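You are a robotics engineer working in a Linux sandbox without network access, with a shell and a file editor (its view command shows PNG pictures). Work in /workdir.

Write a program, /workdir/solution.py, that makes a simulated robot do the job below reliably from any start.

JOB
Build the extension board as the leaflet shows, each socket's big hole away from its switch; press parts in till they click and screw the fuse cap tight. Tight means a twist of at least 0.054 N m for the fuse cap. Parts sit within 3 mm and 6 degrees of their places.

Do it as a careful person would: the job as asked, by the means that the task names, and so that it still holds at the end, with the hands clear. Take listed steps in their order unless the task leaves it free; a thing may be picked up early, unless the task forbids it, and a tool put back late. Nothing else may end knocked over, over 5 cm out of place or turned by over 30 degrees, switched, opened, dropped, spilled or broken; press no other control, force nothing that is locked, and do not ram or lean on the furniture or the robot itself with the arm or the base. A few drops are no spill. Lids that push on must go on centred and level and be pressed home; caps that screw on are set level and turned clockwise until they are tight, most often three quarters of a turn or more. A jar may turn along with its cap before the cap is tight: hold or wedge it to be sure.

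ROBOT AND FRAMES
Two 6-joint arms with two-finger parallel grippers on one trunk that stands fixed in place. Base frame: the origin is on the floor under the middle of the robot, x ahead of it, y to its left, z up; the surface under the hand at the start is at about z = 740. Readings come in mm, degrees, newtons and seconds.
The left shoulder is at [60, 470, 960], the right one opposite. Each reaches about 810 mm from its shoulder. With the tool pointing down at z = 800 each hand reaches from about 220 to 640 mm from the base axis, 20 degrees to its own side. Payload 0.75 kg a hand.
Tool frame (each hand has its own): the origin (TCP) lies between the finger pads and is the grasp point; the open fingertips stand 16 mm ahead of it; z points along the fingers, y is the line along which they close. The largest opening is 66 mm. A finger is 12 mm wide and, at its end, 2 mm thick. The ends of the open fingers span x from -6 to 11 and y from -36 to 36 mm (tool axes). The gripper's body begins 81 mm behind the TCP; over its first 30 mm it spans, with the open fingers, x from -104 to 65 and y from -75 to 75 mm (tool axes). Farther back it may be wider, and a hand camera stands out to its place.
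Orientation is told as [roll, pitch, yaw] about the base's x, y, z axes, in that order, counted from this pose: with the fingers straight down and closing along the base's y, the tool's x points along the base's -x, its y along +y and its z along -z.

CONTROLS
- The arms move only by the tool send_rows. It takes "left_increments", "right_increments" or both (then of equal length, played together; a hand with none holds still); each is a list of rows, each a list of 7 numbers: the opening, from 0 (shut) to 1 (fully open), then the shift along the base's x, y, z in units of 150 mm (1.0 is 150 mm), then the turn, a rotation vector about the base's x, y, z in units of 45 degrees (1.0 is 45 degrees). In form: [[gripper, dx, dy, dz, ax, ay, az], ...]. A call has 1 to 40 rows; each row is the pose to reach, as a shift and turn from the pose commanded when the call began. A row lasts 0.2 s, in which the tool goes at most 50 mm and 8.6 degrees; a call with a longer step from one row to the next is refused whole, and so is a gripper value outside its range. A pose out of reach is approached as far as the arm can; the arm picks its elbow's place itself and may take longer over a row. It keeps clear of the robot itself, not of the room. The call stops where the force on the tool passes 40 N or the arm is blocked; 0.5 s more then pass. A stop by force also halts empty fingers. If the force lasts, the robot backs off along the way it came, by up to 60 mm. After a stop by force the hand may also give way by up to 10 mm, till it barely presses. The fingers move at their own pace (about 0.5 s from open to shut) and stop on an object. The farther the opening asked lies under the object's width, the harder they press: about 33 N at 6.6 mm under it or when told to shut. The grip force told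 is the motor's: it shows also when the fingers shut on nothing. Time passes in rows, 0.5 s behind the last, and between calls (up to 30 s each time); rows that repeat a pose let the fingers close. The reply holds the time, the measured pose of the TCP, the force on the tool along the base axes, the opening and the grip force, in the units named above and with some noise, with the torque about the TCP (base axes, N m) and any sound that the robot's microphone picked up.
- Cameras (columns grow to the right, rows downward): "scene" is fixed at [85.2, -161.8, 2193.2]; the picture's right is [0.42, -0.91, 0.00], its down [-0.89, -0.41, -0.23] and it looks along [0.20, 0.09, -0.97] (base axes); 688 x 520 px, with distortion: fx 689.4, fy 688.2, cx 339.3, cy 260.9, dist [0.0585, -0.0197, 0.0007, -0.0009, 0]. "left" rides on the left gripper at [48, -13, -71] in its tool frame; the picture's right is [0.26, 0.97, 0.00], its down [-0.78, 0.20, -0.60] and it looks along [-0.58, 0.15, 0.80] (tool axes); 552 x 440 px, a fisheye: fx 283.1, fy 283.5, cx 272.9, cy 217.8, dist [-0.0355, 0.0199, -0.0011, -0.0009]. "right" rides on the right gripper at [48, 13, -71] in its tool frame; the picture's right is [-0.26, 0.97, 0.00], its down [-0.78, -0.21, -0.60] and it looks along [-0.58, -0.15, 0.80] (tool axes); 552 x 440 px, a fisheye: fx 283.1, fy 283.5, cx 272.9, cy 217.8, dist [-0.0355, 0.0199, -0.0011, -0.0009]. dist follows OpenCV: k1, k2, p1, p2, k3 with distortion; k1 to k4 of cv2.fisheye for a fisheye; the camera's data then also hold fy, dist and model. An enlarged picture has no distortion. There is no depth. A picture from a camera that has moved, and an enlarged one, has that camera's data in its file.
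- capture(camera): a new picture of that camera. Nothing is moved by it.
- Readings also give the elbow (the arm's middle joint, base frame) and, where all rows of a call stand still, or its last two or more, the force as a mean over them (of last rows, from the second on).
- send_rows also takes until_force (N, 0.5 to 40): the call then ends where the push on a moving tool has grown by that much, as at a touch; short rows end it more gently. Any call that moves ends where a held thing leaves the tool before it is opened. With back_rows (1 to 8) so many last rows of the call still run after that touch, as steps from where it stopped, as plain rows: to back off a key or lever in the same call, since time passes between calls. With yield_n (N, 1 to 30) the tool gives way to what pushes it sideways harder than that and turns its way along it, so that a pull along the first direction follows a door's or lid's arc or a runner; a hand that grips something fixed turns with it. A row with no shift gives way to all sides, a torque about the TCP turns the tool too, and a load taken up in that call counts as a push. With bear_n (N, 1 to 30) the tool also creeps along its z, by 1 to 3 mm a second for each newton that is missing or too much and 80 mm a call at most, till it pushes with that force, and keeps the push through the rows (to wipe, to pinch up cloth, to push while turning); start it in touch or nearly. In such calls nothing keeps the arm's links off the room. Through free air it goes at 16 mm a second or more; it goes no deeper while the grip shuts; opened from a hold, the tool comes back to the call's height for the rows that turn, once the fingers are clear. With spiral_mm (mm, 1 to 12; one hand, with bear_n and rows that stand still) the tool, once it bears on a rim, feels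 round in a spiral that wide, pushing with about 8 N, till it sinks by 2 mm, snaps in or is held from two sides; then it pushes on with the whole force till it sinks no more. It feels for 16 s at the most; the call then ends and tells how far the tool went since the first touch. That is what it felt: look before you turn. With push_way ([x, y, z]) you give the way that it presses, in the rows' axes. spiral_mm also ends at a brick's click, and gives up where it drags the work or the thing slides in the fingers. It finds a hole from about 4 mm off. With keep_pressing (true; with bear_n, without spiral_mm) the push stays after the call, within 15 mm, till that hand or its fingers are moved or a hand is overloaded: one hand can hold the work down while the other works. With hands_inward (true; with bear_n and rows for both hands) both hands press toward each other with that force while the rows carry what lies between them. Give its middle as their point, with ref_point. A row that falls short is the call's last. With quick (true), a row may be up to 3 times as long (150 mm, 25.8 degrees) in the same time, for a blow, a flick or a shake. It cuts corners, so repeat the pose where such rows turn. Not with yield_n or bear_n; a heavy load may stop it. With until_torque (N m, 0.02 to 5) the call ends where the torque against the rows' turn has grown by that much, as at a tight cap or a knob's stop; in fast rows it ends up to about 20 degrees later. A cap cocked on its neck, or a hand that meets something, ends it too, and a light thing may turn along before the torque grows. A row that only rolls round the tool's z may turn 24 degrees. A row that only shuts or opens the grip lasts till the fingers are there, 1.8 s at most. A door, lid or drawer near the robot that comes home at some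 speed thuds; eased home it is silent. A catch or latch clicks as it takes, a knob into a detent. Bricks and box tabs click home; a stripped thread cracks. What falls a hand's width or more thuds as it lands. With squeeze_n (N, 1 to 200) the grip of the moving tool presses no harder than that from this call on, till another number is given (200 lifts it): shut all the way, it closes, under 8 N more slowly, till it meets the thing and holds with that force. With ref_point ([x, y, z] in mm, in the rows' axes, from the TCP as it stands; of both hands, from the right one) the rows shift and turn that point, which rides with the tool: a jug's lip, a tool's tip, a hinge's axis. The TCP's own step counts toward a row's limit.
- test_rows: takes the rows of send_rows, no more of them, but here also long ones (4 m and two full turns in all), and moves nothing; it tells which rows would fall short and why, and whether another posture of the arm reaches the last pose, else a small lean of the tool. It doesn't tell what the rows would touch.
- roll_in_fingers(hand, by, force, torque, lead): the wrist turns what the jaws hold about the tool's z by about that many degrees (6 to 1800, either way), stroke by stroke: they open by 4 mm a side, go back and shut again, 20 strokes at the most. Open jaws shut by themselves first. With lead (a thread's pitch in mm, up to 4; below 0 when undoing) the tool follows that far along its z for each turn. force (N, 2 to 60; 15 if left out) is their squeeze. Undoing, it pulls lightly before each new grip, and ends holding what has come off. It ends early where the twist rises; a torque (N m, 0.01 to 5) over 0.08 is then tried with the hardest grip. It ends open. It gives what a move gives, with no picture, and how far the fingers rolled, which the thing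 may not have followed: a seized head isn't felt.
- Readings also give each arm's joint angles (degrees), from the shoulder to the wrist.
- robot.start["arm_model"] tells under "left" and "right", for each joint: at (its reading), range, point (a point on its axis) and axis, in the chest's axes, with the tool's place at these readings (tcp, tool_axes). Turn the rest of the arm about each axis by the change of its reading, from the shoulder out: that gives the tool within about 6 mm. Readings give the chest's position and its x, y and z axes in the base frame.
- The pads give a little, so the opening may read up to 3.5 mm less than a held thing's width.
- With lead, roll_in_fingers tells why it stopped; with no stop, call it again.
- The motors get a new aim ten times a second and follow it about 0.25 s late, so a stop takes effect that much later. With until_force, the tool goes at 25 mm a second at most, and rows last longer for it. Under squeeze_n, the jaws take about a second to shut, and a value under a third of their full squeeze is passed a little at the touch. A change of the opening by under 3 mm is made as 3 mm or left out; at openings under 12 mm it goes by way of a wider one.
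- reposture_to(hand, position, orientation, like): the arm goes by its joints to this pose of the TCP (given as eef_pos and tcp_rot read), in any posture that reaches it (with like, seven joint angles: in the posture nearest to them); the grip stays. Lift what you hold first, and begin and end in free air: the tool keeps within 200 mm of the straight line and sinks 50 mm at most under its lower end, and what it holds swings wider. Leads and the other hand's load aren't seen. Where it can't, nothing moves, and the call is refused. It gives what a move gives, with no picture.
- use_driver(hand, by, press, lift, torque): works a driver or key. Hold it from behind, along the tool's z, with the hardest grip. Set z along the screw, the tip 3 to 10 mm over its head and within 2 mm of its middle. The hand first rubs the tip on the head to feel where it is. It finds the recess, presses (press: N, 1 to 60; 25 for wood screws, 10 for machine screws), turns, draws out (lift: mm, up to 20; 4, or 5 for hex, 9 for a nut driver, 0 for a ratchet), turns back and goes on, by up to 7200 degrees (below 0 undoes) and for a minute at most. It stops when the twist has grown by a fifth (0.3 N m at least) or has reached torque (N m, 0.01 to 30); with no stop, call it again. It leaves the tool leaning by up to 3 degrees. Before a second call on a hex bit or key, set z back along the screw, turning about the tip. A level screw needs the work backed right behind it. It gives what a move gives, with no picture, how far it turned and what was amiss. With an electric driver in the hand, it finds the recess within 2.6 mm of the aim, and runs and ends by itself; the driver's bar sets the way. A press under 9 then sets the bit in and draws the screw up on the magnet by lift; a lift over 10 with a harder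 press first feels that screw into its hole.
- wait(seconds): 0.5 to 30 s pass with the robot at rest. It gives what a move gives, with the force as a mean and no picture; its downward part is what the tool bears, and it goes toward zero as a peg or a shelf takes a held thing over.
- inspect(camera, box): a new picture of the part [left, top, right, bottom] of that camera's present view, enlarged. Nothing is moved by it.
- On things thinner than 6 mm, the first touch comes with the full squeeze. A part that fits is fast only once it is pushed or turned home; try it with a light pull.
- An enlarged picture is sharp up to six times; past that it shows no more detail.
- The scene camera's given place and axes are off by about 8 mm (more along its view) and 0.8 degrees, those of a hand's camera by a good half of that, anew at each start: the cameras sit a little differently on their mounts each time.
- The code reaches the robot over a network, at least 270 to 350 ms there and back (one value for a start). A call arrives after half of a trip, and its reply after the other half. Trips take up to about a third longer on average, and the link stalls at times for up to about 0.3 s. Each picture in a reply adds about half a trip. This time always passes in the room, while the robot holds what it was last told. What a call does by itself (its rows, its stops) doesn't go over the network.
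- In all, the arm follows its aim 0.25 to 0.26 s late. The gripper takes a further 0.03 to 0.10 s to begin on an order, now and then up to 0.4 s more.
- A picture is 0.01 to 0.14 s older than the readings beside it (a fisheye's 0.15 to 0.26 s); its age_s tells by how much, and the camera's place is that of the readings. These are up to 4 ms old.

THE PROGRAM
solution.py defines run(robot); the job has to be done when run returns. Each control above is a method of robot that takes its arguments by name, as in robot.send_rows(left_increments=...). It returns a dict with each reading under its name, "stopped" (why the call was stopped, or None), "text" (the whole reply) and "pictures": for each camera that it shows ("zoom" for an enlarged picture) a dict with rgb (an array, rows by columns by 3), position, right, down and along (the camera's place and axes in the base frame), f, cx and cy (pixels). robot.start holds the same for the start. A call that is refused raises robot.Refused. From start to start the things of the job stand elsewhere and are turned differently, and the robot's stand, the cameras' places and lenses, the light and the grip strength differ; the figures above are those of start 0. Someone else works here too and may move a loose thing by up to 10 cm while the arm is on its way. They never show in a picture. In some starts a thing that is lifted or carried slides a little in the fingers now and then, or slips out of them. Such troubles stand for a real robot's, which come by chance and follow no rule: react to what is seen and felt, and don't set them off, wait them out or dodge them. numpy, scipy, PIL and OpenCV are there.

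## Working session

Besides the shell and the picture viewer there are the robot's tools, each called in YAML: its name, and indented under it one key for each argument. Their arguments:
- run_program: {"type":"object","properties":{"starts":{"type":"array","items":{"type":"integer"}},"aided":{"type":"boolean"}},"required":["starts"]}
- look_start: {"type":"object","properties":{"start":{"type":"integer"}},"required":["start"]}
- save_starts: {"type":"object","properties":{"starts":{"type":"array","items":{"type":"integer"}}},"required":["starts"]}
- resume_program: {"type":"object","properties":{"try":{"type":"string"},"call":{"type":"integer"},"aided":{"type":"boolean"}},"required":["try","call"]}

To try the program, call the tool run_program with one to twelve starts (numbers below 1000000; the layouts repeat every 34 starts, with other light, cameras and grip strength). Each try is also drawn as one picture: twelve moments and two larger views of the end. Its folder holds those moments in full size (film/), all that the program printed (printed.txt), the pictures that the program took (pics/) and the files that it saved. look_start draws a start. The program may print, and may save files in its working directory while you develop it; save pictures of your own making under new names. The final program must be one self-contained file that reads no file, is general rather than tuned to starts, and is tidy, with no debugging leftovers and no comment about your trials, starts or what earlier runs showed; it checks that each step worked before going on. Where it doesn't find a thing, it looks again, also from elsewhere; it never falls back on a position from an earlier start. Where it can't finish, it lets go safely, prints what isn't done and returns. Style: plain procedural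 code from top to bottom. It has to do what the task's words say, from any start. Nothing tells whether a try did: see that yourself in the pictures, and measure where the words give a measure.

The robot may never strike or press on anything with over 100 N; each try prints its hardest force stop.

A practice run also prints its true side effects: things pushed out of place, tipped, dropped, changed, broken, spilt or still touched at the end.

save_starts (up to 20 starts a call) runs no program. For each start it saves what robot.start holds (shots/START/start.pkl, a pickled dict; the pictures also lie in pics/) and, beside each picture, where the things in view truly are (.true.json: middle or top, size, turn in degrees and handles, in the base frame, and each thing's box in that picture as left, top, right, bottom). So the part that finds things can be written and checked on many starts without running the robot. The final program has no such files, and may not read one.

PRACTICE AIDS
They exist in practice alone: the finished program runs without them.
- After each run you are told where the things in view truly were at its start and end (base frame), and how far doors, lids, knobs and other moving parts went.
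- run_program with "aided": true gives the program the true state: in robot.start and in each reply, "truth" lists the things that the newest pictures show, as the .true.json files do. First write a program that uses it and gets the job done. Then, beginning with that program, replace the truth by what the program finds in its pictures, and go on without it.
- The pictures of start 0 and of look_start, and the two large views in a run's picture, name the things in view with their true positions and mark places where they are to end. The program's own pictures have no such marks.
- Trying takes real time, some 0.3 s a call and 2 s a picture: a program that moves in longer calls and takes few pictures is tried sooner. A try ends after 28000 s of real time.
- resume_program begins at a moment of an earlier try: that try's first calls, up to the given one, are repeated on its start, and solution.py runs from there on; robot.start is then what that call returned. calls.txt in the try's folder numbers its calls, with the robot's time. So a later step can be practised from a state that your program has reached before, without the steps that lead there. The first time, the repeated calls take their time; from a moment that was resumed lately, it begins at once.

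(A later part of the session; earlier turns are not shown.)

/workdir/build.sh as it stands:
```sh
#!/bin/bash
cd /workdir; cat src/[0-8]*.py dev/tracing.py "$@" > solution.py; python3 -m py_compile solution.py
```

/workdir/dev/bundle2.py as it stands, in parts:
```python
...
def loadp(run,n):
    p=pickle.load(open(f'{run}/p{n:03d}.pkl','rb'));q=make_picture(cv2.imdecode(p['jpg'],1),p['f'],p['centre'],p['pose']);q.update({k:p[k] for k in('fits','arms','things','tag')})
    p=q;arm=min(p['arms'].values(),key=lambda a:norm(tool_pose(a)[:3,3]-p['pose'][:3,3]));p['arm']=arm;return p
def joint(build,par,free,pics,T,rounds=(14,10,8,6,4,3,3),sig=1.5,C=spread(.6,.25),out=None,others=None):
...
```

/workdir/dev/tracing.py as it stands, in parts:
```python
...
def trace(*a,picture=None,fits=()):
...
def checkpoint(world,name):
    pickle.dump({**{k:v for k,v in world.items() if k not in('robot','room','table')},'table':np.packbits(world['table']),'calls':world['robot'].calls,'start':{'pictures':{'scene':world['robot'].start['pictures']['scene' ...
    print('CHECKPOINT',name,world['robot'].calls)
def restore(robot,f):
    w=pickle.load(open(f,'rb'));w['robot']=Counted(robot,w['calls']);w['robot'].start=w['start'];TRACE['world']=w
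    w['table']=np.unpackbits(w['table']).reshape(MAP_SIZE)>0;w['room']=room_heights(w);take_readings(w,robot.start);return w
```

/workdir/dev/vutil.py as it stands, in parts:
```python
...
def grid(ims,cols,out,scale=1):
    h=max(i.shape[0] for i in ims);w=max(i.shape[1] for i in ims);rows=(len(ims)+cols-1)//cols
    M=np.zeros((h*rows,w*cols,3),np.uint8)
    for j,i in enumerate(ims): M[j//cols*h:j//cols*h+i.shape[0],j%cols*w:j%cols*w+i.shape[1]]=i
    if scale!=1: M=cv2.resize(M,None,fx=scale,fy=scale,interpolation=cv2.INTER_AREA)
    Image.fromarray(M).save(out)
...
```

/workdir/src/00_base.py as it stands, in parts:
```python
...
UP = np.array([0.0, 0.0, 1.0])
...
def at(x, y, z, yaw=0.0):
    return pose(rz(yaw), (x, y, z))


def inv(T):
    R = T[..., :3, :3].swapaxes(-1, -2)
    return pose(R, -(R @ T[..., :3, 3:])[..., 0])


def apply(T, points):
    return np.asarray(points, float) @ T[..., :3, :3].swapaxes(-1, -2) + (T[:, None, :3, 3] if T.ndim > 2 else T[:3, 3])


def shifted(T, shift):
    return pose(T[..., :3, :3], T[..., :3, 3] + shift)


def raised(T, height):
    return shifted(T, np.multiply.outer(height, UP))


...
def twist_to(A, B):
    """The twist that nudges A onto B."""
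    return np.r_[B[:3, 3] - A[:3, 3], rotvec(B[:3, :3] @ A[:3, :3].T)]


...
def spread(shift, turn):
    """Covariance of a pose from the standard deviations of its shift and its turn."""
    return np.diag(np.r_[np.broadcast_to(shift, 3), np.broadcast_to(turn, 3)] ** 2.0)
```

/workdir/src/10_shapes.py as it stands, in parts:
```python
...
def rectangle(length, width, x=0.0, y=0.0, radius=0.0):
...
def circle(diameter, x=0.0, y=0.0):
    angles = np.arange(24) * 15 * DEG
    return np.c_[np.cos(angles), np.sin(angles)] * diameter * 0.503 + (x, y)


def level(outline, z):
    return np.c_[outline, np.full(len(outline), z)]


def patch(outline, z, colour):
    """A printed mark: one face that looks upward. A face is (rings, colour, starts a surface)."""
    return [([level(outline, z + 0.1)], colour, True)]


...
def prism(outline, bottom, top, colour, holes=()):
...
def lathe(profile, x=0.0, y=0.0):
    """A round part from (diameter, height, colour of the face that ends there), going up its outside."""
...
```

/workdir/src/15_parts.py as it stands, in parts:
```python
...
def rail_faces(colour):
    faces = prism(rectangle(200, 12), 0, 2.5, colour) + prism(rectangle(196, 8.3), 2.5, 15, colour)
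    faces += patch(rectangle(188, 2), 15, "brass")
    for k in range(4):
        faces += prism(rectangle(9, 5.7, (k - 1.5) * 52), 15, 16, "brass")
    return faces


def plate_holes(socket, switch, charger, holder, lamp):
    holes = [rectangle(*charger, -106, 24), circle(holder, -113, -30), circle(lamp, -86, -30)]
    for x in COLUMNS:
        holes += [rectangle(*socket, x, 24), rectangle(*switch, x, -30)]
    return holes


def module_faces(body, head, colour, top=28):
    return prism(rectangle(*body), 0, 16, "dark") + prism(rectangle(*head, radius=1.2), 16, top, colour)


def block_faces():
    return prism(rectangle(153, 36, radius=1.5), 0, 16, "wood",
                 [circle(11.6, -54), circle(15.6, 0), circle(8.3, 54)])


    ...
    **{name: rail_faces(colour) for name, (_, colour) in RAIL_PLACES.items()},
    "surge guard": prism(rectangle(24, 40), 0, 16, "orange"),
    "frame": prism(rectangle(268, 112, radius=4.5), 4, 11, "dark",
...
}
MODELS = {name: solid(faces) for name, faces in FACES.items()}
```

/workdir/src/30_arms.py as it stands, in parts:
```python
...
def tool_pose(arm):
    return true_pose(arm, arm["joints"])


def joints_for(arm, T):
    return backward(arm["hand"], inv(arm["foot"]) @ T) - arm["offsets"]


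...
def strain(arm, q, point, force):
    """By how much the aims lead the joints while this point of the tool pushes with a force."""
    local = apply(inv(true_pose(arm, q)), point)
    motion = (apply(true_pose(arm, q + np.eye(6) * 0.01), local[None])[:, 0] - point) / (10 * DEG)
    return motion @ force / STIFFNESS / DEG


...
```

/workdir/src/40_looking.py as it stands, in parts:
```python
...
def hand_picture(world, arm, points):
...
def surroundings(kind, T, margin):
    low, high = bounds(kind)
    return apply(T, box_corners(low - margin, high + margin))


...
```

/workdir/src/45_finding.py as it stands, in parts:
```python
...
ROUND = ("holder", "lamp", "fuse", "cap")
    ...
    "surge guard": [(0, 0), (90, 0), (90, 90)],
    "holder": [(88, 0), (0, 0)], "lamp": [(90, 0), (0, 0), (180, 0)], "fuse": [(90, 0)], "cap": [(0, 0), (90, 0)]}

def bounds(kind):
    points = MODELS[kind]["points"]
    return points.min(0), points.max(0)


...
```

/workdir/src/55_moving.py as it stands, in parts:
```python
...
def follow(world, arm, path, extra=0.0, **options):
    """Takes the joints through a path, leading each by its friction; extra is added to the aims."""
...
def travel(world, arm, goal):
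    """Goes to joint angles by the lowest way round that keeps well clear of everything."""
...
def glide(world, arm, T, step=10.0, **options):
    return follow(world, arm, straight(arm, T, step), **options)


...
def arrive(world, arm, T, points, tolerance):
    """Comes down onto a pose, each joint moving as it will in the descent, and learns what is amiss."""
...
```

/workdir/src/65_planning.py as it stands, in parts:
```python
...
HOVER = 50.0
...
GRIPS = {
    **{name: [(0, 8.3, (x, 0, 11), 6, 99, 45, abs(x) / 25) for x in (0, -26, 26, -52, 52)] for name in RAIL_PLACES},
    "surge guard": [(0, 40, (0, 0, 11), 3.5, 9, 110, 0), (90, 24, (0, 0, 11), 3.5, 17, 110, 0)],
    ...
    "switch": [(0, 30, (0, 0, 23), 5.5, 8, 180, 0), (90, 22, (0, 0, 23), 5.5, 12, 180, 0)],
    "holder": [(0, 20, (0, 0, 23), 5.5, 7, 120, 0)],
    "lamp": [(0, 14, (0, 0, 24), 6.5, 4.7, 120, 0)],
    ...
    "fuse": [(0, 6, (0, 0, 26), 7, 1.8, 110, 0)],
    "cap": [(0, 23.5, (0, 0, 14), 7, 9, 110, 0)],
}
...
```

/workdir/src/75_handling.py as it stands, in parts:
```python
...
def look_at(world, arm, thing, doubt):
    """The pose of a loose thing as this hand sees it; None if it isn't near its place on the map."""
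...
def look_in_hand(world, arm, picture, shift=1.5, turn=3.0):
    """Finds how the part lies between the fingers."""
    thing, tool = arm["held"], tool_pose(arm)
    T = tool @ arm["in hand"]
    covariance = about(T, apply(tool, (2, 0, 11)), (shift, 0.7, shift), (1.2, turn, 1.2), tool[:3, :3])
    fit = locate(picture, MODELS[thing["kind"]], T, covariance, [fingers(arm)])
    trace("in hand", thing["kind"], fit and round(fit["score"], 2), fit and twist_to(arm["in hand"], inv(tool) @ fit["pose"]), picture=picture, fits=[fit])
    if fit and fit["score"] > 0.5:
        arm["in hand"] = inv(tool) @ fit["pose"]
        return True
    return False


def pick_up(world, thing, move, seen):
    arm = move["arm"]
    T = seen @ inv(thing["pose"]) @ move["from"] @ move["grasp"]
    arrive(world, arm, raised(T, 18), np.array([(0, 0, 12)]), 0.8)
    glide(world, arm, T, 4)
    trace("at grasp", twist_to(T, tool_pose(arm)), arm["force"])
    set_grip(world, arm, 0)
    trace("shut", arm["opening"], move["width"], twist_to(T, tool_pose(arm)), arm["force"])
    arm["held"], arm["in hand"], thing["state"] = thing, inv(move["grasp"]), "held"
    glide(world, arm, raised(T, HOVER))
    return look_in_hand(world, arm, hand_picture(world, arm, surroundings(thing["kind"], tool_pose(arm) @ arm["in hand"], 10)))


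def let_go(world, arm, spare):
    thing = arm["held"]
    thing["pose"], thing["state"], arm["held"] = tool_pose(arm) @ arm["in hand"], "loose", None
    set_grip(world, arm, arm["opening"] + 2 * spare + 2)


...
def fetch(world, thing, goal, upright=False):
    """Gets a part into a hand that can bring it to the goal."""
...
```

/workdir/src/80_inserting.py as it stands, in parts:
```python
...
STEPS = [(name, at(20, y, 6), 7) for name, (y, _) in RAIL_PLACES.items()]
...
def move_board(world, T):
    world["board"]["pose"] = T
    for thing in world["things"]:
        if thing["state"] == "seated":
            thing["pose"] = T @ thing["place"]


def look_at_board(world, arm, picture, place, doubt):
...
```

View /workdir/v/a.png

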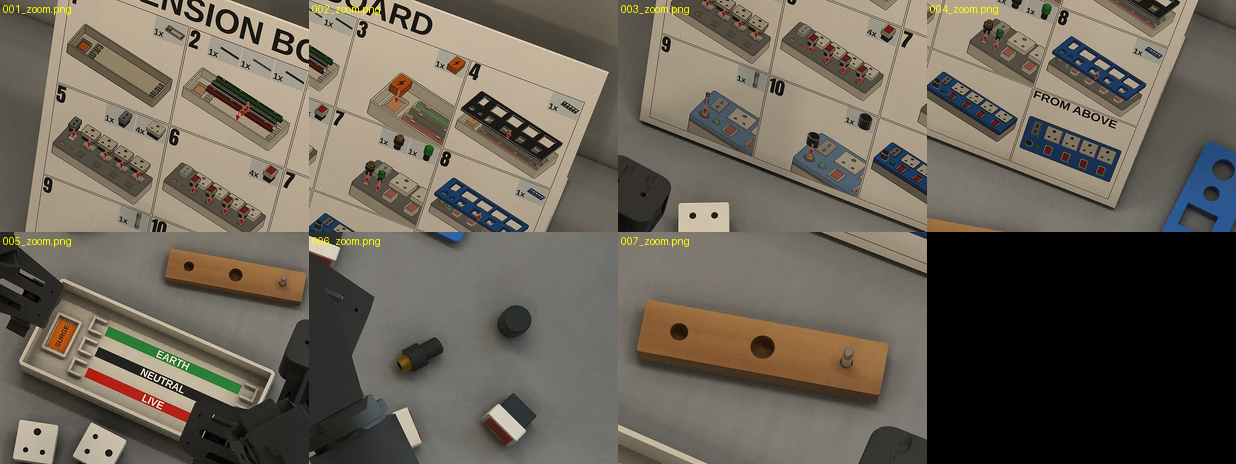

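```bash
cd /workdir; cat dev/b1.py; cat dev/bundle2.py; cat dev/vutil.py; cat runs/015_start0/printed.txt | cut -c1-150 | head -80
```

```text
exec(open('dev/bundle2.py').read())
R='runs/015_start0';IM=[]
def go(name,first,build,par,fixed=(),T=None,sel=range(6),**k):
    pics=[loadp(R,first+i) for i in sel];print(name)
    p,ims=joint(build,par,[k for k in par if k not in fixed],pics,pics[0]['fits'][0] if T is None else T(pics[0]['fits'][0]),**k);IM.extend(ims);return p
which=sys.argv[1]
if which=='a':
  go('rail',9,lambda p:prism(rectangle(p['L'],p['W'],radius=.8),0,p['h0'],'green')+prism(rectangle(p['l'],p['w'],radius=.8),p['h0'],p['h1'],'green')+patch(rectangle(p['sl'],p['sw']),p['h1'],'brass')+sum([prism(rectangle(p['tl'],p['tw'],(k-1.5)*p['sp']),p['h1'],16,'brass') for k in range(4)],[]),
   dict(L=200,W=12,h0=2.5,l=196,w=8.3,h1=15,sl=188,sw=2,tl=9,tw=5.7,sp=52),('L',),rounds=(6,6,4,3,3))
  go('socket',16,lambda p:prism(rectangle(p['bx'],p['by']),0,p['h'],'dark')+prism(rectangle(p['hx'],p['hy'],radius=p['r']),p['h'],p['t'],'white')+patch(circle(p['d1'],0,p['y1']),p['t'],'black')+patch(circle(p['d2'],p['x2'],p['y2']),p['t'],'black')+patch(circle(p['d2'],-p['x2'],p['y2']),p['t'],'black'),
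   dict(bx=36,by=40,h=16,hx=44,hy=45,r=2.1,t=28,d1=8.3,y1=11.8,d2=5.9,x2=9.5,y2=-10.4),('hx',))
  go('lamp',23,lambda p:lathe([(p['d0'],0,'dark'),(p['d1'],p['c'],'dark'),(p['d1'],p['h'],'dark'),(p['d2'],p['h'],'green'),(p['d2'],p['h2'],'green'),(p['d3'],p['t'],'green')]),
   dict(d0=8.6,c=.7,d1=10,h=16,d2=14,h2=28,d3=11,t=30),('t',))
if which=='b':
  go('charger',30,lambda p:prism(rectangle(p['bx'],p['by']),0,p['h'],'dark')+prism(rectangle(p['hx'],p['hy'],radius=p['r']),p['h'],p['t'],'grey')+patch(rectangle(p['ux'],p['uy'],0,p['y']),p['t'],'black')+patch(rectangle(p['ux'],p['uy'],0,-p['y']),p['t'],'black'),
   dict(bx=18,by=40,h=16,hx=22,hy=45,r=2.1,t=28,ux=5,uy=12,y=10),('hy',))
  go('surge',51,lambda p:prism(rectangle(p['x'],p['y'],radius=p['r']),0,p['t'],'orange'),dict(x=24,y=40,r=2.1,t=16),('y',))
  go('switch',58,lambda p:prism(rectangle(p['bx'],p['by']),0,p['h'],'dark')+prism(rectangle(p['hx'],p['hy'],radius=p['r']),p['h'],p['t'],'white')+prism(rectangle(p['rx'],p['ry']),p['t'],p['t2'],'rocker'),
   dict(bx=18,by=24,h=16,hx=22,hy=30,r=2.1,t=27.5,rx=15.4,ry=23.5,t2=28.5),('hy',),rounds=(20,16,14,10,8,6,4,3,3))
  go('holder',65,lambda p:lathe([(p['d0'],0,'dark'),(p['d1'],p['c'],'dark'),(p['d1'],p['h'],'dark'),(p['d2'],p['h'],'dark'),(p['d2'],p['h2'],'dark'),(p['d3'],p['h2'],'dark'),(p['d3'],p['t'],'brass')])+patch(circle(p['b']),p['t'],'black'),
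   dict(d0=12.4,c=.8,d1=14,h=16,d2=20,h2=28,d3=12,t=36,b=7))
  go('cap',72,lambda p:lathe([(p['d0'],0,'dark'),(p['d0'],p['h'],'dark'),(p['d1'],p['t'],'dark')]),dict(d0=22,h=21,d1=20,t=22),T=lambda T:at(T[0,3],T[1,3],740),rounds=(30,20,16,14,10,8,6,4,3,3))
grid(IM,6,f'v/{which}.png',.46)
exec(open('dev/bundle.py').read())
def loadp(run,n):
    p=pickle.load(open(f'{run}/p{n:03d}.pkl','rb'));q=make_picture(cv2.imdecode(p['jpg'],1),p['f'],p['centre'],p['pose']);q.update({k:p[k] for k in('fits','arms','things','tag')})
    p=q;arm=min(p['arms'].values(),key=lambda a:norm(tool_pose(a)[:3,3]-p['pose'][:3,3]));p['arm']=arm;return p
def joint(build,par,free,pics,T,rounds=(14,10,8,6,4,3,3),sig=1.5,C=spread(.6,.25),out=None,others=None):
    par=dict(par);p0=dict(par);n=len(free);N=n+6+6*len(pics);E=np.zeros((len(pics),6));Ci=np.linalg.inv(C)
    for reach in rounds:
      for rep in range(2):
        m=solid(build(par));a,b=segs(m);V=m['points'];dV=[]
        for k in free:
            q=dict(par);q[k]+=0.01;dV.append((solid(build(q))['points']-V)/0.01)
        dV=np.array(dV);H=np.eye(N)*1e-3;g=np.zeros(N);H[:n,:n]+=np.eye(n)/sig**2;g[:n]=[(p0[k]-par[k])/sig**2 for k in free];fits=[]
        for i,pic in enumerate(pics):
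            Ti=nudged(T,E[i]);e=model_edges(pic,m,Ti,[fingers(pic['arm'])],count=1200);X=e['points']
            d=V[b]-V[a];t=np.clip(np.einsum('nsk,sk->ns',X[:,None]-V[a],d)/((d*d).sum(1)+1e-9),0,1)
            dist=np.linalg.norm(V[a]+t[...,None]*d-X[:,None],axis=2);s=dist.argmin(1);t=t[np.arange(len(s)),s]
            X=V[a[s]]+t[:,None]*d[s]
            px,mo=pixel_motion(pic,Ti,X);off,st,seen=find_edges(pic,e,px,reach)
            J=np.einsum('nk,nkj->nj',e['normals'],mo)
            dX=dV[:,a[s]]*(1-t)[:,None]+dV[:,b[s]]*t[:,None]
            A=np.zeros((len(J),N));A[:,:n]=np.einsum('nj,pnj->np',J[:,:3],dX@Ti[:3,:3].T);A[:,n:n+6]=J;sl=slice(n+6+6*i,n+12+6*i);A[:,sl]=J
            w=st*np.maximum(1-(off/(reach+.5))**2,0)**2*.3/reach
            H+=A.T@(A*w[:,None]);g+=A.T@(w*off);H[sl,sl]+=Ci;g[sl]-=Ci@E[i]
            fits.append({'pose':Ti,'edges':e,'matched':(np.abs(off)<1.6)*np.minimum(st/.35,1)})
        x=np.linalg.solve(H,g)
        for k,v in zip(free,x): par[k]+=v
        T=nudged(T,x[n:n+6]);E+=x[n+6:].reshape(-1,6)
    sd=np.sqrt(np.diag(np.linalg.inv(H)))
    print(' '.join(f'{k}={par[k]:.2f}({s:.2f})' for k,s in zip(free,sd)))
    print('  scores',np.round([f['matched'].mean() for f in fits],2),'z',round(T[2,3],1),'tilt',round(np.arccos(min(T[2,2],1))/DEG,1),'E',E.std(0))
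    return par,[overlay(p,[f]) for p,f in zip(pics,fits)]
import json,sys,pickle,time
from PIL import Image
import os,glob
for f in sorted(glob.glob('/workdir/src/[0-9]*.py')):
    exec(compile(open(f).read(),f,'exec'))
np.set_printoptions(precision=2,suppress=True,linewidth=200)
def mkpic(p):
    rgb=p['rgb']
    return {'rgb':rgb,'f':p['f'],'centre':np.array([p['cx'],p['cy']])-0.5,'smooth':cv2.GaussianBlur(rgb.astype(np.float32),(0,0),1.0),
      'pose':pose(Rotation.from_matrix(np.array([p['right'],p['down'],p['along']]).T).as_matrix(),p['position'])}
def loadpic(f):
    p=json.load(open(f[:-4]+'.json'));p['rgb']=np.array(Image.open(f).convert('RGB'));return mkpic(p)
def overlay(pic,fits,gamma=.7):
    im=(255*(pic['rgb']/255.)**gamma).astype(np.uint8)
    for r in fits:
        if r is None: continue
        px=project(pic,apply(r['pose'],r['edges']['points']))[0]
        for (u,v),m in zip(px,r['matched']):
            cv2.circle(im,(int(round(u)),int(round(v))),1,(0,255,0) if m>.5 else (255,0,255),-1)
    return im
def wire(pic,things,gamma=.7,im=None,col=(255,255,0)):
    if im is None: im=(255*(pic['rgb']/255.)**gamma).astype(np.uint8)
    h,w=im.shape[:2]
    n,f,c,o,s=draw(pic,things,(0,0,w,h));s=s[f]
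    e=np.zeros((h,w),bool);e[:,:-1]|=s[:,1:]!=s[:,:-1];e[:-1]|=s[1:]!=s[:-1]
    im[e]=col;return im
def rectify(pic,T,z,ra,rb,s,grid=10,gamma=.7):
    A,B=np.meshgrid(np.arange(ra[0],ra[1],1/s),np.arange(rb[1],rb[0],-1/s))
    uv=project(pic,apply(T,np.stack([A,B,np.full(A.shape,z)],-1)))[0].astype(np.float32)
    im=cv2.remap(pic['rgb'],uv[...,0],uv[...,1],cv2.INTER_CUBIC)
    im=(255*(im/255.)**gamma).astype(np.uint8)
    if grid:
        ov=im.copy()
        for x in range(int(np.ceil(ra[0]/grid))*grid,ra[1],grid):
            cv2.line(ov,(int((x-ra[0])*s),0),(int((x-ra[0])*s),9999),(0,255,255),1);cv2.putText(im,str(x),(int((x-ra[0])*s),10),0,.3,(255,255,0))
        for y in range(int(np.ceil(rb[0]/grid))*grid,rb[1],grid):
            cv2.line(ov,(0,int((rb[1]-y)*s)),(9999,int((rb[1]-y)*s)),(0,255,255),1);cv2.putText(im,str(y),(0,int((rb[1]-y)*s)),0,.3,(255,255,0))
        im=cv2.addWeighted(im,.75,ov,.25,0)
    return im
def grid(ims,cols,out,scale=1):
    h=max(i.shape[0] for i in ims);w=max(i.shape[1] for i in ims);rows=(len(ims)+cols-1)//cols
    M=np.zeros((h*rows,w*cols,3),np.uint8)
    for j,i in enumerate(ims): M[j//cols*h:j//cols*h+i.shape[0],j%cols*w:j%cols*w+i.shape[1]]=i
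    if scale!=1: M=cv2.resize(M,None,fx=scale,fy=scale,interpolation=cv2.INTER_AREA)
    Image.fromarray(M).save(out)
def trace(*a,**k): print(*a)
def fake_world(n):
    st=pickle.load(open(f'/workdir/shots/{n%34}/start.pkl','rb'))
    w={'arms':{h:new_arm(st,h) for h in HANDS},'moves':0};take_readings(w,st);return w
[65] look frame [(0.69)] [5.85 8.24 0.7  0.1  0.02 0.21] #1
[66] view frame 0.73 [-0.34 -0.25  0.12  0.12  0.11  0.03] #2
[68] view frame 0.75 [ 0.78 -0.56  0.02 -0.01  0.07  0.08] #3
[70] view frame 0.78 [ 0.56 -0.79  0.28  0.15  0.12  0.19] #4
[72] view frame 0.75 [-0.15 -0.63  0.18  0.09  0.19  0.14] #5
[74] view frame 0.71 [ 0.07  0.14  0.84  0.55  0.18 -0.11] #6
[76] view frame 0.66 [-0.98  0.51 -0.86  0.21  0.07 -0.08] #7
[78] look earth rail [(0.91)] [1.24 6.23 0.38 0.   0.24 0.06] #8
[79] view earth rail 0.98 [ 0.21  0.19 -0.33 -0.13 -1.18 -0.01] #9
[81] view earth rail 0.69 [ 2.8  -3.3  -1.49 -2.02  4.13 -0.29] #10
[83] view earth rail 0.59 [-0.28  0.84  1.63  0.02 -0.06  0.04] #11
[85] view earth rail 0.72 [-0.1  -0.81  1.29  0.05 -0.05 -0.17] #12
[87] view earth rail 0.5 [ 0.82  0.58  1.25  0.3  -0.9  -0.16] #13
[89] view earth rail 0.58 [-0.2   1.11  0.84  0.63 -0.8  -0.36] #14
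[91] look socket [(0.99), (0.64), (0.73), (0.6)] [ 3.33  1.59  0.36  0.03 -0.24 -0.75] #15
[92] view socket 1.0 [-0.09  0.01 -0.27 -0.19  0.26  0.04] #16
[94] view socket 0.85 [-0.64 -1.51 -0.79  0.05  0.44  0.01] #17
[96] view socket 0.85 [ 2.01 -0.16 -0.71  0.18 -0.01  0.04] #18
[98] view socket 0.86 [ 0.33 -0.52 -0.43  0.04  0.18  0.23] #19
[100] view socket 0.89 [ 0.73  0.5  -0.84  0.52  0.04 -0.16] #20
[102] view socket 0.84 [-0.64 -0.76 -0.85 -0.43  0.49  0.06] #21
[104] look lamp [(0.83)] [ 4.8   4.91 -3.59 -0.26  0.08 -1.49] #22
[105] view lamp 0.79 [-0.19  0.07  0.91  1.39  1.23  0.12] #23
[107] view lamp 0.65 [-2.02 -4.53  1.72  2.21  1.2  -3.49] #24
[109] view lamp 0.77 [ 5.02 -3.67  1.96  1.13  1.89  1.34] #25
[111] view lamp 0.72 [ 2.81  2.07  1.9  -0.62  0.47 -1.12] #26
[113] view lamp 0.57 [ 0.49  3.15 -0.07 -2.1  -0.97 -1.63] #27
[115] view lamp 0.7 [-2.25 -0.65  1.86 -1.7   2.21  0.47] #28
[117] look charger [(0.52), (0.8)] [ -24.88   -5.92   -0.93    0.68   -0.11 -179.29] #29
[118] view charger 0.86 [ 0.29  0.2  -0.29  0.71 -1.2  -0.17] #30
[120] view charger 0.68 [-0.5  -1.16  0.59 -0.11 -0.53  0.6 ] #31
[122] view charger 0.7 [ 1.81 -2.75 -1.53  0.91  0.75  0.12] #32
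[124] view charger 0.76 [-1.18  0.41 -0.09 -0.47 -0.8   0.64] #33
[126] view charger 0.76 [-0.36 -0.39 -0.49  0.84 -0.95 -0.29] #34
[128] view charger 0.77 [ 1.63 -0.78 -1.28 -0.16  2.65 -0.02] #35
[131] look cover [(0.98)] [-0.5  -5.44 -0.31  0.16  0.04 -0.29] #36
[132] view cover 0.94 [ 0.03 -0.02  0.07 -0.13 -0.01  0.02] #37
[134] view cover 0.95 [-0.93  0.76 -0.4  -0.21 -0.21 -0.  ] #38
[136] view cover 0.93 [-0.95  1.06  0.91 -0.07 -0.02  0.26] #39
[138] view cover 0.96 [-0.31  0.08  0.28 -0.25 -0.12  0.02] #40
[140] view cover 0.06 [-1.37 -0.34  0.34 -0.    0.44 -0.17] #41
[142] view cover 0.07 [-0.53 -0.12 -0.45  0.12  0.6  -0.86] #42
[144] look block [(0.51)] [ 1.38 -1.07  1.05  0.25 -0.23 -0.8 ] #43
[145] view block 0.53 [ 0.23 -0.23  0.07  0.8  -0.    0.09] #44
[147] view block 0.87 [ 1.33 -3.03 -2.08 -0.75 -0.13 -0.98] #45
[149] view block 0.89 [-0.6  -2.16 -1.25  0.82  0.72  1.65] #46
[152] view block 0.59 [ 0.19 -5.47  0.41  1.68  1.28  0.55] #47
[154] view block 0.85 [-0.68  0.2  -1.72 -0.56  0.36 -0.01] #48
[156] view block 0.82 [-1.02 -3.48 -0.18 -0.71  1.53 -0.01] #49
[158] look surge guard [(0.94)] [-5.83 -2.42  0.27 -0.12 -0.04 -0.08] #50
[159] view surge guard 0.92 [ 0.11  0.01 -0.26  0.1  -0.67  0.06] #51
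[161] view surge guard 0.82 [-0.72 -2.53 -1.29 -0.49  0.49  0.75] #52
[164] view surge guard 0.77 [-0.81 -0.7  -0.78  0.05  0.38 -0.16] #53
[166] view surge guard 0.71 [ 0.25  2.71 -1.19  0.6  -0.11  0.22] #54
[168] view surge guard 0.74 [ 0.51 -0.12 -0.69  0.21 -0.24  0.13] #55
[170] view surge guard 0.91 [-0.16 -0.92 -0.54 -0.18  0.46  0.01] #56
[172] look switch [(0.67)] [-3.54 -3.74  1.44  1.96  1.45 -0.56] #57
[173] view switch 0.54 [-0.32  0.02  0.94  0.7   0.65  0.09] #58
[175] view switch 0.59 [-0.24 -0.26 -0.63 -1.87 -2.49 -0.82] #59
[178] view switch 0.8 [ 0.4  -0.31 -1.86 -2.2  -1.36 -0.04] #60
[180] view switch 0.59 [ 0.37  0.56 -0.99 -2.49 -1.93 -1.32] #61
[183] view switch 0.53 [-0.7  -1.46 -1.11 -3.06 -2.34  0.69] #62
[185] view switch 0.64 [-1.62  1.03  0.48 -3.15 -1.01 -0.62] #63
[187] look holder [(0.97)] [-3.36 -4.81 -2.65  0.2  -0.51 -1.71] #64
[188] view holder 0.83 [ 0.14  0.06  2.74 -0.07 -0.98 -0.03] #65
[190] view holder 0.69 [-1.42  4.67  0.69 -1.1   0.03  2.15] #66
[192] view holder 0.71 [ 1.63 -0.84  1.81 -0.45 -1.45  0.11] #67
[194] view holder 0.65 [-0.97 -2.83  2.33 -0.66 -1.63 -0.35] #68
[196] view holder 0.75 [-5.   -0.36 -0.3  -0.02 -0.16 -1.67] #69
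[198] view holder 0.62 [ 0.17  0.83  3.16 -0.87 -1.3   0.  ] #70
[200] look cap [(1.0)] [-5.72 -5.05 -9.93  0.06 -0.17 -1.18] #71
[201] view cap 0.78 [-0.38 -0.33 -1.12 -0.72 -0.34  1.07] #72
[203] view cap 0.41 [ 3.38 -4.62  2.45 -0.16  0.1   0.97] #73
[205] view cap 0.42 [ 3.66  4.54  0.99 -0.66  0.57 -0.41] #74
[207] view cap 0.4 [-4.2   3.89  1.98 -0.41  0.07 -0.35] #75
[209] view cap 0.77 [-4.37 -7.39  4.06 -3.5   2.55 -0.24] #76
[211] view cap 0.35 [ 4.81  0.68 -0.44 -0.91 -0.07  0.47] #77
```

```bash
cd /workdir; sed -i 's/hy=45,r=2.1,t=28,d1/hy=45,r=1.2,t=28,d1/' dev/b1.py; time python3 dev/b1.py a
```

```text
rail
W=11.79(0.10) h0=3.46(0.06) l=196.07(0.22) w=8.88(0.05) h1=16.22(0.07) sl=188.02(0.59) sw=2.26(0.08) tl=8.97(1.48) tw=5.67(1.07) sp=51.69(1.40)
  scores [0.91 0.19 0.22 0.75 0.48 0.7 ] z 739.9 tilt 0.4 E [0.39 0.26 0.44 0.28 0.23 0.32]
socket
bx=35.57(0.07) by=39.86(0.08) h=15.71(0.05) hy=45.02(0.05) r=1.35(0.05) t=27.53(0.05) d1=8.31(0.05) y1=11.72(0.04) d2=5.93(0.04) x2=9.50(0.03) y2=-10.50(0.03)
  scores [1.   0.91 0.88 0.97 0.91 0.83] z 740.5 tilt 0.1 E [0.51 0.3  0.13 0.08 0.06 0.06]
lamp
d0=8.06(0.13) c=0.96(0.07) d1=9.85(0.04) h=15.88(0.03) d2=13.56(0.04) h2=28.56(0.04) d3=9.78(0.17)
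  scores [0.75 0.24 0.2  0.23 0.19 0.6 ] z 745.7 tilt 89.9 E [0.28 0.5  1.04 0.09 0.09 0.08]
real	0m13.595s
user	0m24.050s
sys	0m0.403s
```

View /workdir/v/a.png

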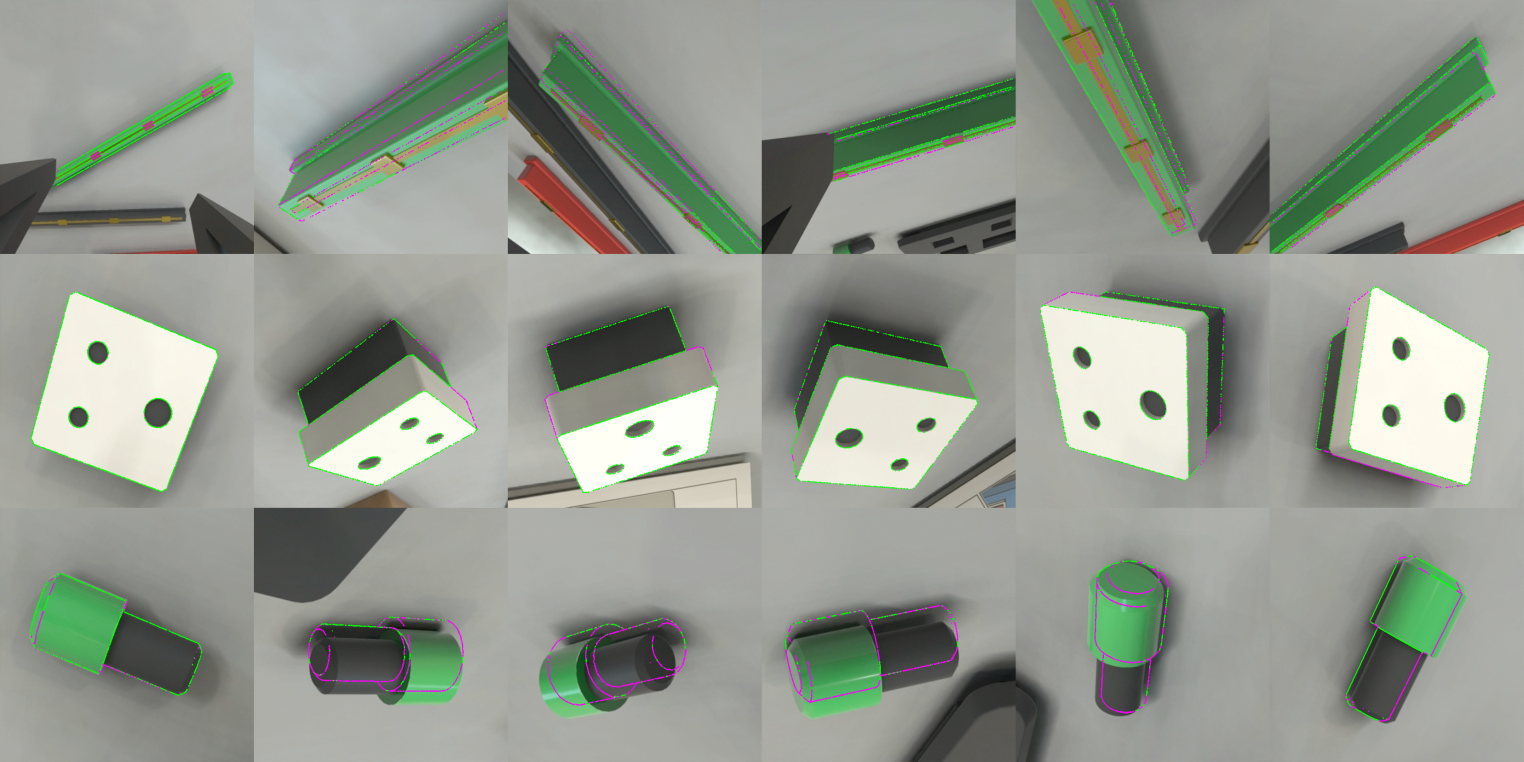

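```bash
cd /workdir; cat > dev/b2.py <<'EOF'
exec(open('dev/bundle2.py').read())
R='runs/015_start0';IM=[]
def go(name,first,build,par,fixed=(),T=None,sel=range(6),**k):
    pics=[loadp(R,first+i) for i in sel];print(name)
    p,ims=joint(build,par,[k for k in par if k not in fixed],pics,pics[0]['fits'][0] if T is None else T(pics[0]['fits'][0]),**k);IM.extend(ims);return p
go('rail',9,lambda p:prism(rectangle(p['L'],p['W'],radius=.8),0,p['h0'],'green')+prism(rectangle(p['l'],p['w'],radius=.8),p['h0'],p['h1'],'green')+patch(rectangle(p['sl'],p['sw']),p['h1'],'brass')+sum([prism(rectangle(p['tl'],p['tw'],(k-1.5)*p['sp']),p['h1'],p['t'],'brass') for k in range(4)],[]),
   dict(L=200,W=12,h0=3,l=196,w=8.6,h1=15,sl=188,sw=2,tl=9,tw=5.7,sp=52,t=16),('L','sp','t'),rounds=(24,20,16,14,10,8,6,6,4,3,3),sig=.5,C=spread(1.2,.4))
go('lamp',23,lambda p:lathe([(p['d0'],0,'dark'),(p['d1'],p['c'],'dark'),(p['d1'],p['h'],'dark'),(p['d2'],p['h'],'green'),(p['d2'],p['h2'],'green'),(p['d3'],p['t'],'green')]),
   dict(d0=8,c=1,d1=10,h=16,d2=14,h2=28,d3=10,t=30),('d1',),T=lambda T:shifted(T,(0,0,747-T[2,3])),rounds=(60,50,40,30,24,20,16,14,10,8,6,6,4,3,3),sig=.4,C=spread(1.2,.4))
go('cap',72,lambda p:lathe([(p['d0'],0,'dark'),(p['d0'],p['h'],'dark'),(p['d1'],p['t'],'dark')]),dict(d0=22,h=21,d1=20,t=22),T=lambda T:at(T[0,3],T[1,3],740),rounds=(50,40,30,20,16,14,10,8,6,4,3,3),C=spread(1.2,.4))
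grid(IM,6,f'v/a.png',.46)
EOF
python3 dev/b2.py
```

```text
rail
W=12.52(0.09) h0=3.46(0.04) l=196.24(0.17) w=7.55(0.04) h1=15.30(0.04) sl=188.13(0.36) sw=2.15(0.04) tl=8.98(0.14) tw=5.43(0.06)
  scores [0.98 0.79 0.92 0.96 0.82 0.86] z 742.2 tilt 0.6 E [2.19 1.51 1.24 0.16 0.33 0.18]
lamp
d0=9.90(0.06) c=1.07(0.14) h=15.35(0.04) d2=14.16(0.04) h2=28.10(0.07) d3=11.19(0.07) t=29.53(0.07)
  scores [0.67 0.54 0.72 0.6  0.57 0.58] z 747.1 tilt 90.6 E [1.43 1.04 0.94 0.62 0.45 0.53]
cap
d0=22.44(0.08) h=22.73(0.08) d1=19.87(0.12) t=21.32(0.13)
  scores [0.6  0.56 0.71 0.71 0.72 0.58] z 740.6 tilt 1.8 E [0.46 1.15 1.37 0.93 1.33 0.22]
```

View /workdir/v/a.png

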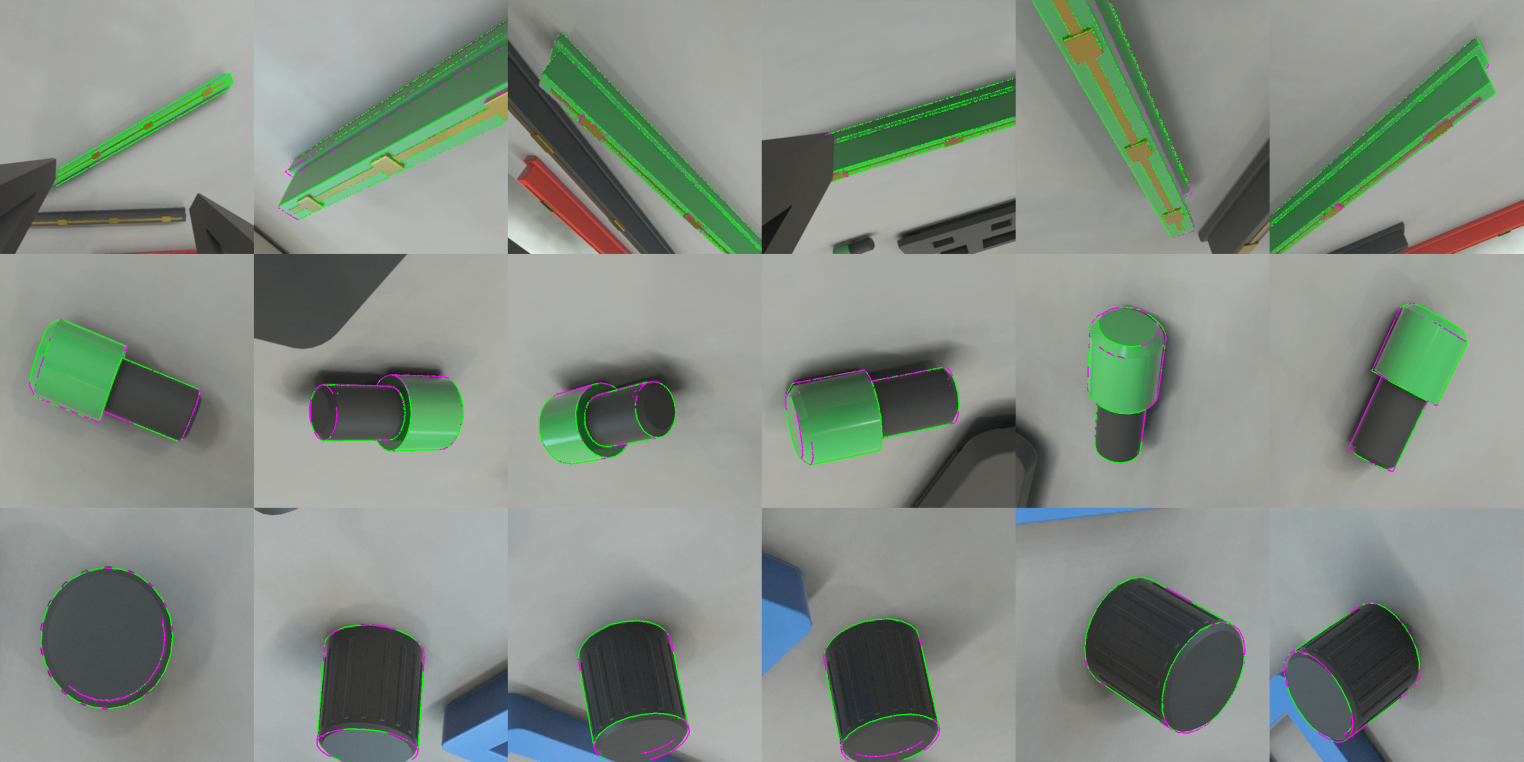

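```bash
cd /workdir; python3 - <<'EOF'
import re
f='src/15_parts.py';s=open(f).read()
s=s.replace('''    faces = prism(rectangle(200, 12), 0, 2.5, colour) + prism(rectangle(196, 8.3), 2.5, 15, colour)
    faces += patch(rectangle(188, 2), 15, "brass")
    for k in range(4):
        faces += prism(rectangle(9, 5.7, (k - 1.5) * 52), 15, 16, "brass")''','''    faces = prism(rectangle(200, 12), 0, 3.5, colour) + prism(rectangle(196, 7.7), 3.5, 15.3, colour)
    faces += patch(rectangle(188, 2.2), 15.3, "brass")
    for k in range(4):
        faces += prism(rectangle(9, 5.4, (k - 1.5) * 52), 15.3, 16, "brass")''')
s=s.replace('''def module_faces(body, head, colour, top=28):
    return prism(rectangle(*body), 0, 16, "dark") + prism(rectangle(*head, radius=1.2), 16, top, colour)''','''def module_faces(body, head, colour):
    return prism(rectangle(*body), 0, 16, "dark") + prism(rectangle(*head, radius=1.3), 16, 28, colour)''')
a=s.index('    "surge guard": prism');b=s.index('MODELS =')
s=s[:a]+'''    "surge guard": prism(rectangle(24, 40, radius=1.3), 0, 16, "orange"),
    "frame": prism(rectangle(268, 112, radius=4.5), 4, 11, "dark",
                   plate_holes((37, 41), (19, 26), (19, 41), 15, 11)),
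    "charger": module_faces((18, 40), (22, 45), "grey") + patch(rectangle(5.4, 12.1, 0, 9.5), 28, "black")
    + patch(rectangle(5.4, 12.1, 0, -9.5), 28, "black"),
    "socket": module_faces((36, 40), (44, 45), "white") + patch(circle(8.3, 0, 11.7), 28, "black")
    + patch(circle(5.9, 9.5, -10.5), 28, "black") + patch(circle(5.9, -9.5, -10.5), 28, "black"),
    "switch": module_faces((18, 25), (22, 30), "white") + prism(rectangle(16, 24), 28, 29, "rocker"),
    "holder": lathe([(11.6, 0, "dark"), (14, 1.2, "dark"), (14, 16, "dark"), (19.6, 16, "dark"), (19.6, 28, "dark"),
                     (12.1, 28, "dark"), (12.1, 36, "brass")]) + patch(circle(7), 36, "black"),
    "lamp": lathe([(8.2, 0, "dark"), (10, 1, "dark"), (10, 16, "dark"), (14, 16, "green"), (14, 28.4, "green"),
                   (11.1, 30, "green")]),
    "cover": prism(rectangle(268, 112, radius=4.8), 0, 10, "blue",
                   plate_holes((45.4, 46.4), (23.4, 31.4), (23.4, 46.4), 21, 15)),
    "fuse": prism(circle(6), 0, 32, "steel"),
    "cap": lathe([(22.3, 0, "dark"), (22.3, 22.3, "dark"), (20.4, 23.3, "dark")]),
    "block": block_faces(),
}
'''+s[b:]
open(f,'w').write(s)
f='src/45_finding.py';s=open(f).read()
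s=s.replace('"holder": [(88, 0), (0, 0)]','"holder": [(90, 0), (0, 0)]');open(f,'w').write(s)
f='src/65_planning.py';s=open(f).read()
s=s.replace('(0, 8.3, (x, 0, 11)','(0, 7.7, (x, 0, 11)').replace('"holder": [(0, 20,','"holder": [(0, 19.6,').replace('"cap": [(0, 23.5,','"cap": [(0, 22.3,');open(f,'w').write(s)
f='src/75_handling.py';s=open(f).read()
s=s.replace('''    T = tool @ arm["in hand"]
    covariance''','''    T = tool @ inv(arm["grasp"])
    covariance''').replace('''arm["held"], arm["in hand"], thing["state"] = thing, inv(move["grasp"]), "held"''','''arm["held"], arm["grasp"], arm["in hand"], thing["state"] = thing, move["grasp"], inv(move["grasp"]), "held"''')
open(f,'w').write(s)
EOF
cat > dev/e12.py <<'EOF'
def insert(world,move,place,guide):
    arm=move['arm'];thing=arm['held'];kind=thing['kind']
    place=inv(world['board']['pose'])@move['to']
    travel(world,arm,joints_for(arm,raised(move['to']@move['grasp'],HOVER)))
    lo,hi=bounds(kind);pts=level(rectangle(*(hi-lo)[:2]),0) if kind not in ROUND else np.zeros((1,3))
    for h in (guide+4,guide+3):
        pic=hand_picture(world,arm,np.vstack([surroundings(kind,tool_pose(arm)@arm['in hand'],10),surroundings(kind,world['board']['pose']@place,35)]))
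        look_in_hand(world,arm,pic);B=look_at_board(world,arm,pic,place,2)
        if B is None: B=world['board']['pose']
        move_board(world,B)
        T=B@place@inv(arm['in hand'])
        trace('arrive',arrive(world,arm,raised(T,h),apply(arm['in hand'],pts),.4),twist_to(raised(T,h),tool_pose(arm)))
    checkpoint(world,'above%d'%world['step'])
    for h in (guide-3,guide/2-1,-1):
        glide(world,arm,raised(T,h),2);trace(h,twist_to(T,tool_pose(arm)),arm['force'])
    for F in (3,6,10,15,20,25,30):
        e=strain(arm,arm['target'],apply(T,(2,0,12)),-UP*F)
        r=follow(world,arm,[arm['target']]*2,extra=e);trace(F,twist_to(T,tool_pose(arm)),arm['force'])
        if 'click' in r['text'] or r['stopped'] or (F>5 and world['step']<3): break
    follow(world,arm,[arm['target']]*2);trace(0,twist_to(T,tool_pose(arm)),arm['force'])
    let_go(world,arm,2.5);glide(world,arm,raised(T,HOVER))
    pic=hand_picture(world,arm,surroundings(kind,B@place,35))
    thing.update(state='seated',place=place,pose=B@place)
    B=look_at_board(world,arm,pic,place,2)
    if B is not None: move_board(world,B)
    look_at(world,arm,thing,1.5)
def go(world,first,last):
    for world['step'] in range(first,last):
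        kind,place,guide=STEPS[world['step']]
        thing=[t for t in world['things'] if t['kind']==kind and t['state']=='loose'][0]
        print('=====',world['step'],kind)
        move=fetch(world,thing,world['board']['pose']@place)
        insert(world,move,place,guide)
        checkpoint(world,'done%d'%world['step'])
def run(robot):
    world=restore(robot,'/workdir/runs/013_start0/ck_cal.pkl')
    print([(t['kind'],t['pose'][:3,3].round()) for t in world['things']])
    go(world,0,5)
EOF
./build.sh dev/e12.py
```

```text
(no output)
```

resume_program:
  try: "013_start0"
  call: 62

```text
start 0: the program crashed; ended at 510 s after 145 calls; force stops 1, the hardest at 41 N; side effects: none; picture: runs/017_start0/film.png
truly, at the start (base frame, mm): board shell middle [438.0, 24.0, 757.0], turned -91.0 degrees; earth rail middle [377.0, 322.0, 748.0], turned -67.0 degrees; neutral rail middle [305.0, 364.0, 748.0], turned 87.0 degrees; live rail middle [247.0, 272.0, 748.0], turned 89.0 degrees; surge guard middle [242.0, -253.0, 748.0], turned 26.0 degrees; grid frame middle [564.0, 444.0, 746.0], turned -69.0 degrees; socket module middle [594.0, 174.0, 754.0], turned 115.0 degrees; switch module middle [458.0, -195.0, 751.0], turned 3.0 degrees; socket module middle [311.0, 103.0, 754.0], turned -75.0 degrees; switch module middle [285.0, -402.0, 751.0], turned 12.0 degrees; socket module middle [333.0, 35.0, 754.0], turned 176.0 degrees; switch module middle [342.0, -306.0, 751.0], turned 134.0 degrees; socket module middle [325.0, -158.0, 754.0], turned 103.0 degrees; switch module middle [387.0, -382.0, 751.0], turned -23.0 degrees; charging module middle [303.0, -91.0, 751.0], turned -168.0 degrees; pilot lamp middle [556.0,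 267.0, 747.0], turned 33.0 degrees
truly, at the end (base frame, mm): board shell middle [437.0, 25.0, 757.0], turned -91.0 degrees; earth rail middle [459.0, 5.0, 758.0], turned 87.0 degrees; neutral rail middle [434.0, 5.0, 758.0], turned -90.0 degrees; live rail middle [409.0, 6.0, 754.0], turned -91.0 degrees; cartridge fuse middle [596.0, -76.0, 760.0], turned -77.0 degrees; surge guard middle [436.0, 129.0, 760.0], turned 88.0 degrees; grid frame middle [490.0, 460.0, 746.0], turned -70.0 degrees; socket module middle [594.0, 174.0, 754.0], turned 115.0 degrees; switch module middle [458.0, -195.0, 751.0], turned 3.0 degrees; socket module middle [311.0, 103.0, 754.0], turned -75.0 degrees; switch module middle [285.0, -402.0, 751.0], turned 12.0 degrees; socket module middle [333.0, 35.0, 754.0], turned 176.0 degrees; switch module middle [342.0, -306.0, 751.0], turned 134.0 degrees; socket module middle [325.0, -158.0, 754.0], turned 103.0 degrees; switch module middle [387.0, -382.0, 751.0], turned -23.0 degrees; charging module middle [303.0, -91.0, 751.0], turned -168.0 degrees
.1  8. ] 
[176] in hand surge guard 0.74 [ 4.11  0.46 -1.75 -0.45 -0.24 -0.5 ] #29
[178] in hand surge guard 0.81 [0.22 0.12 0.15 0.18 0.05 0.2 ] #30
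[178] board 0.67 [-0.08 -0.7  -2.07 -0.17  0.14  0.02] #31
[183] arrive False [-0.54  0.18 -1.55  0.22  0.11  0.04] 
[184] in hand surge guard 0.87 [ 1.99  0.52 -1.45 -0.    4.37 -0.34] #32
[184] board 0.68 [ 0.   -0.27  0.16  0.17  0.43 -0.18] #33
[189] arrive False [-1.33 -0.61 -1.14  0.03 -0.1  -0.08] 
CHECKPOINT above3 189
[190] 3 [-1.46 -0.28  6.85  0.03  0.11 -0.1 ] [-4.6  3.7 11.7] 
[191] 2.0 [-1.36 -0.28  6.85  0.03  0.1  -0.  ] [-5.7  5.2 12.6] 
[192] -1 [-1.26 -0.38  6.75  0.03  0.1  -0.  ] [-6.1  6.8 15.8] 
[193] 3 [-1.   -0.7   6.22 -0.07  0.1  -0.01] [-3.8  3.1 18.7] 
[194] 6 [-0.9  -0.92  5.83 -0.08  0.   -0.  ] [-4.2  2.9 21.9] 
[195] 10 [-0.91 -1.02  5.43 -0.08  0.   -0.01] [-7.4  5.7 24. ] 
[196] 15 [-0.87 -1.08  5.24  0.03  0.11 -0.11] [-6.9  5.4 26.5] 
[197] 20 [-0.73 -1.19  5.08  0.13  0.   -0.09] [-1.9  1.3 33.6] 
[198] 25 [-0.85 -1.41  5.14  0.33 -0.21 -0.16] [-4.3  3.3 38.1] 
[199] ROBOT send_rows stopped in row 2 (left hand): the force on the tool passed its limit at 41 N (the readings are from after the stop); the commanded pose is now the measured one
[199] 30 [-1.14 -1.2   5.84  0.34 -0.2  -0.26] [-1.8  1.5  1.8] 
[201] 0 [ 0.   -2.38  6.01 -0.17 -0.3  -0.07] [-5.2  4.6 14.6] 
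[204] board 0.64 [ 0.4  -0.03  0.3  -0.12  0.11  0.07] #34
[205] look surge guard [(0.76)] [-3.06 -3.88  5.47  0.69  0.15 -0.41] #35
CHECKPOINT done3 205
===== 4 frame
[205] plan frame left True 1.0 [440.33  10.04 769.65] tilts [5, 5] 
[207] look frame [(0.19)] [ 1.31  3.43  0.16 -0.04 -0.19 -0.15] #36
Traceback (most recent call last):
  File "solution.py", line 1593, in run
    go(world,0,5)
    ~~^^^^^^^^^^^
  File "solution.py", line 1587, in go
    move=fetch(world,thing,world['board']['pose']@place)
  File "solution.py", line 1482, in fetch
    pick_up(world, thing, move, seen)
    ~~~~~~~^^^^^^^^^^^^^^^^^^^^^^^^^^
  File "solution.py", line 1439, in pick_up
    T = seen @ inv(thing["pose"]) @ move["from"] @ move["grasp"]
        ~~~~~^~~~~~~~~~~~~~~~~~~~
ValueError: matmul: Input operand 0 does not have enough dimensions (has 0, gufunc core with signature (n?,k),(k,m?)->(n?,m?) requires 1)
```

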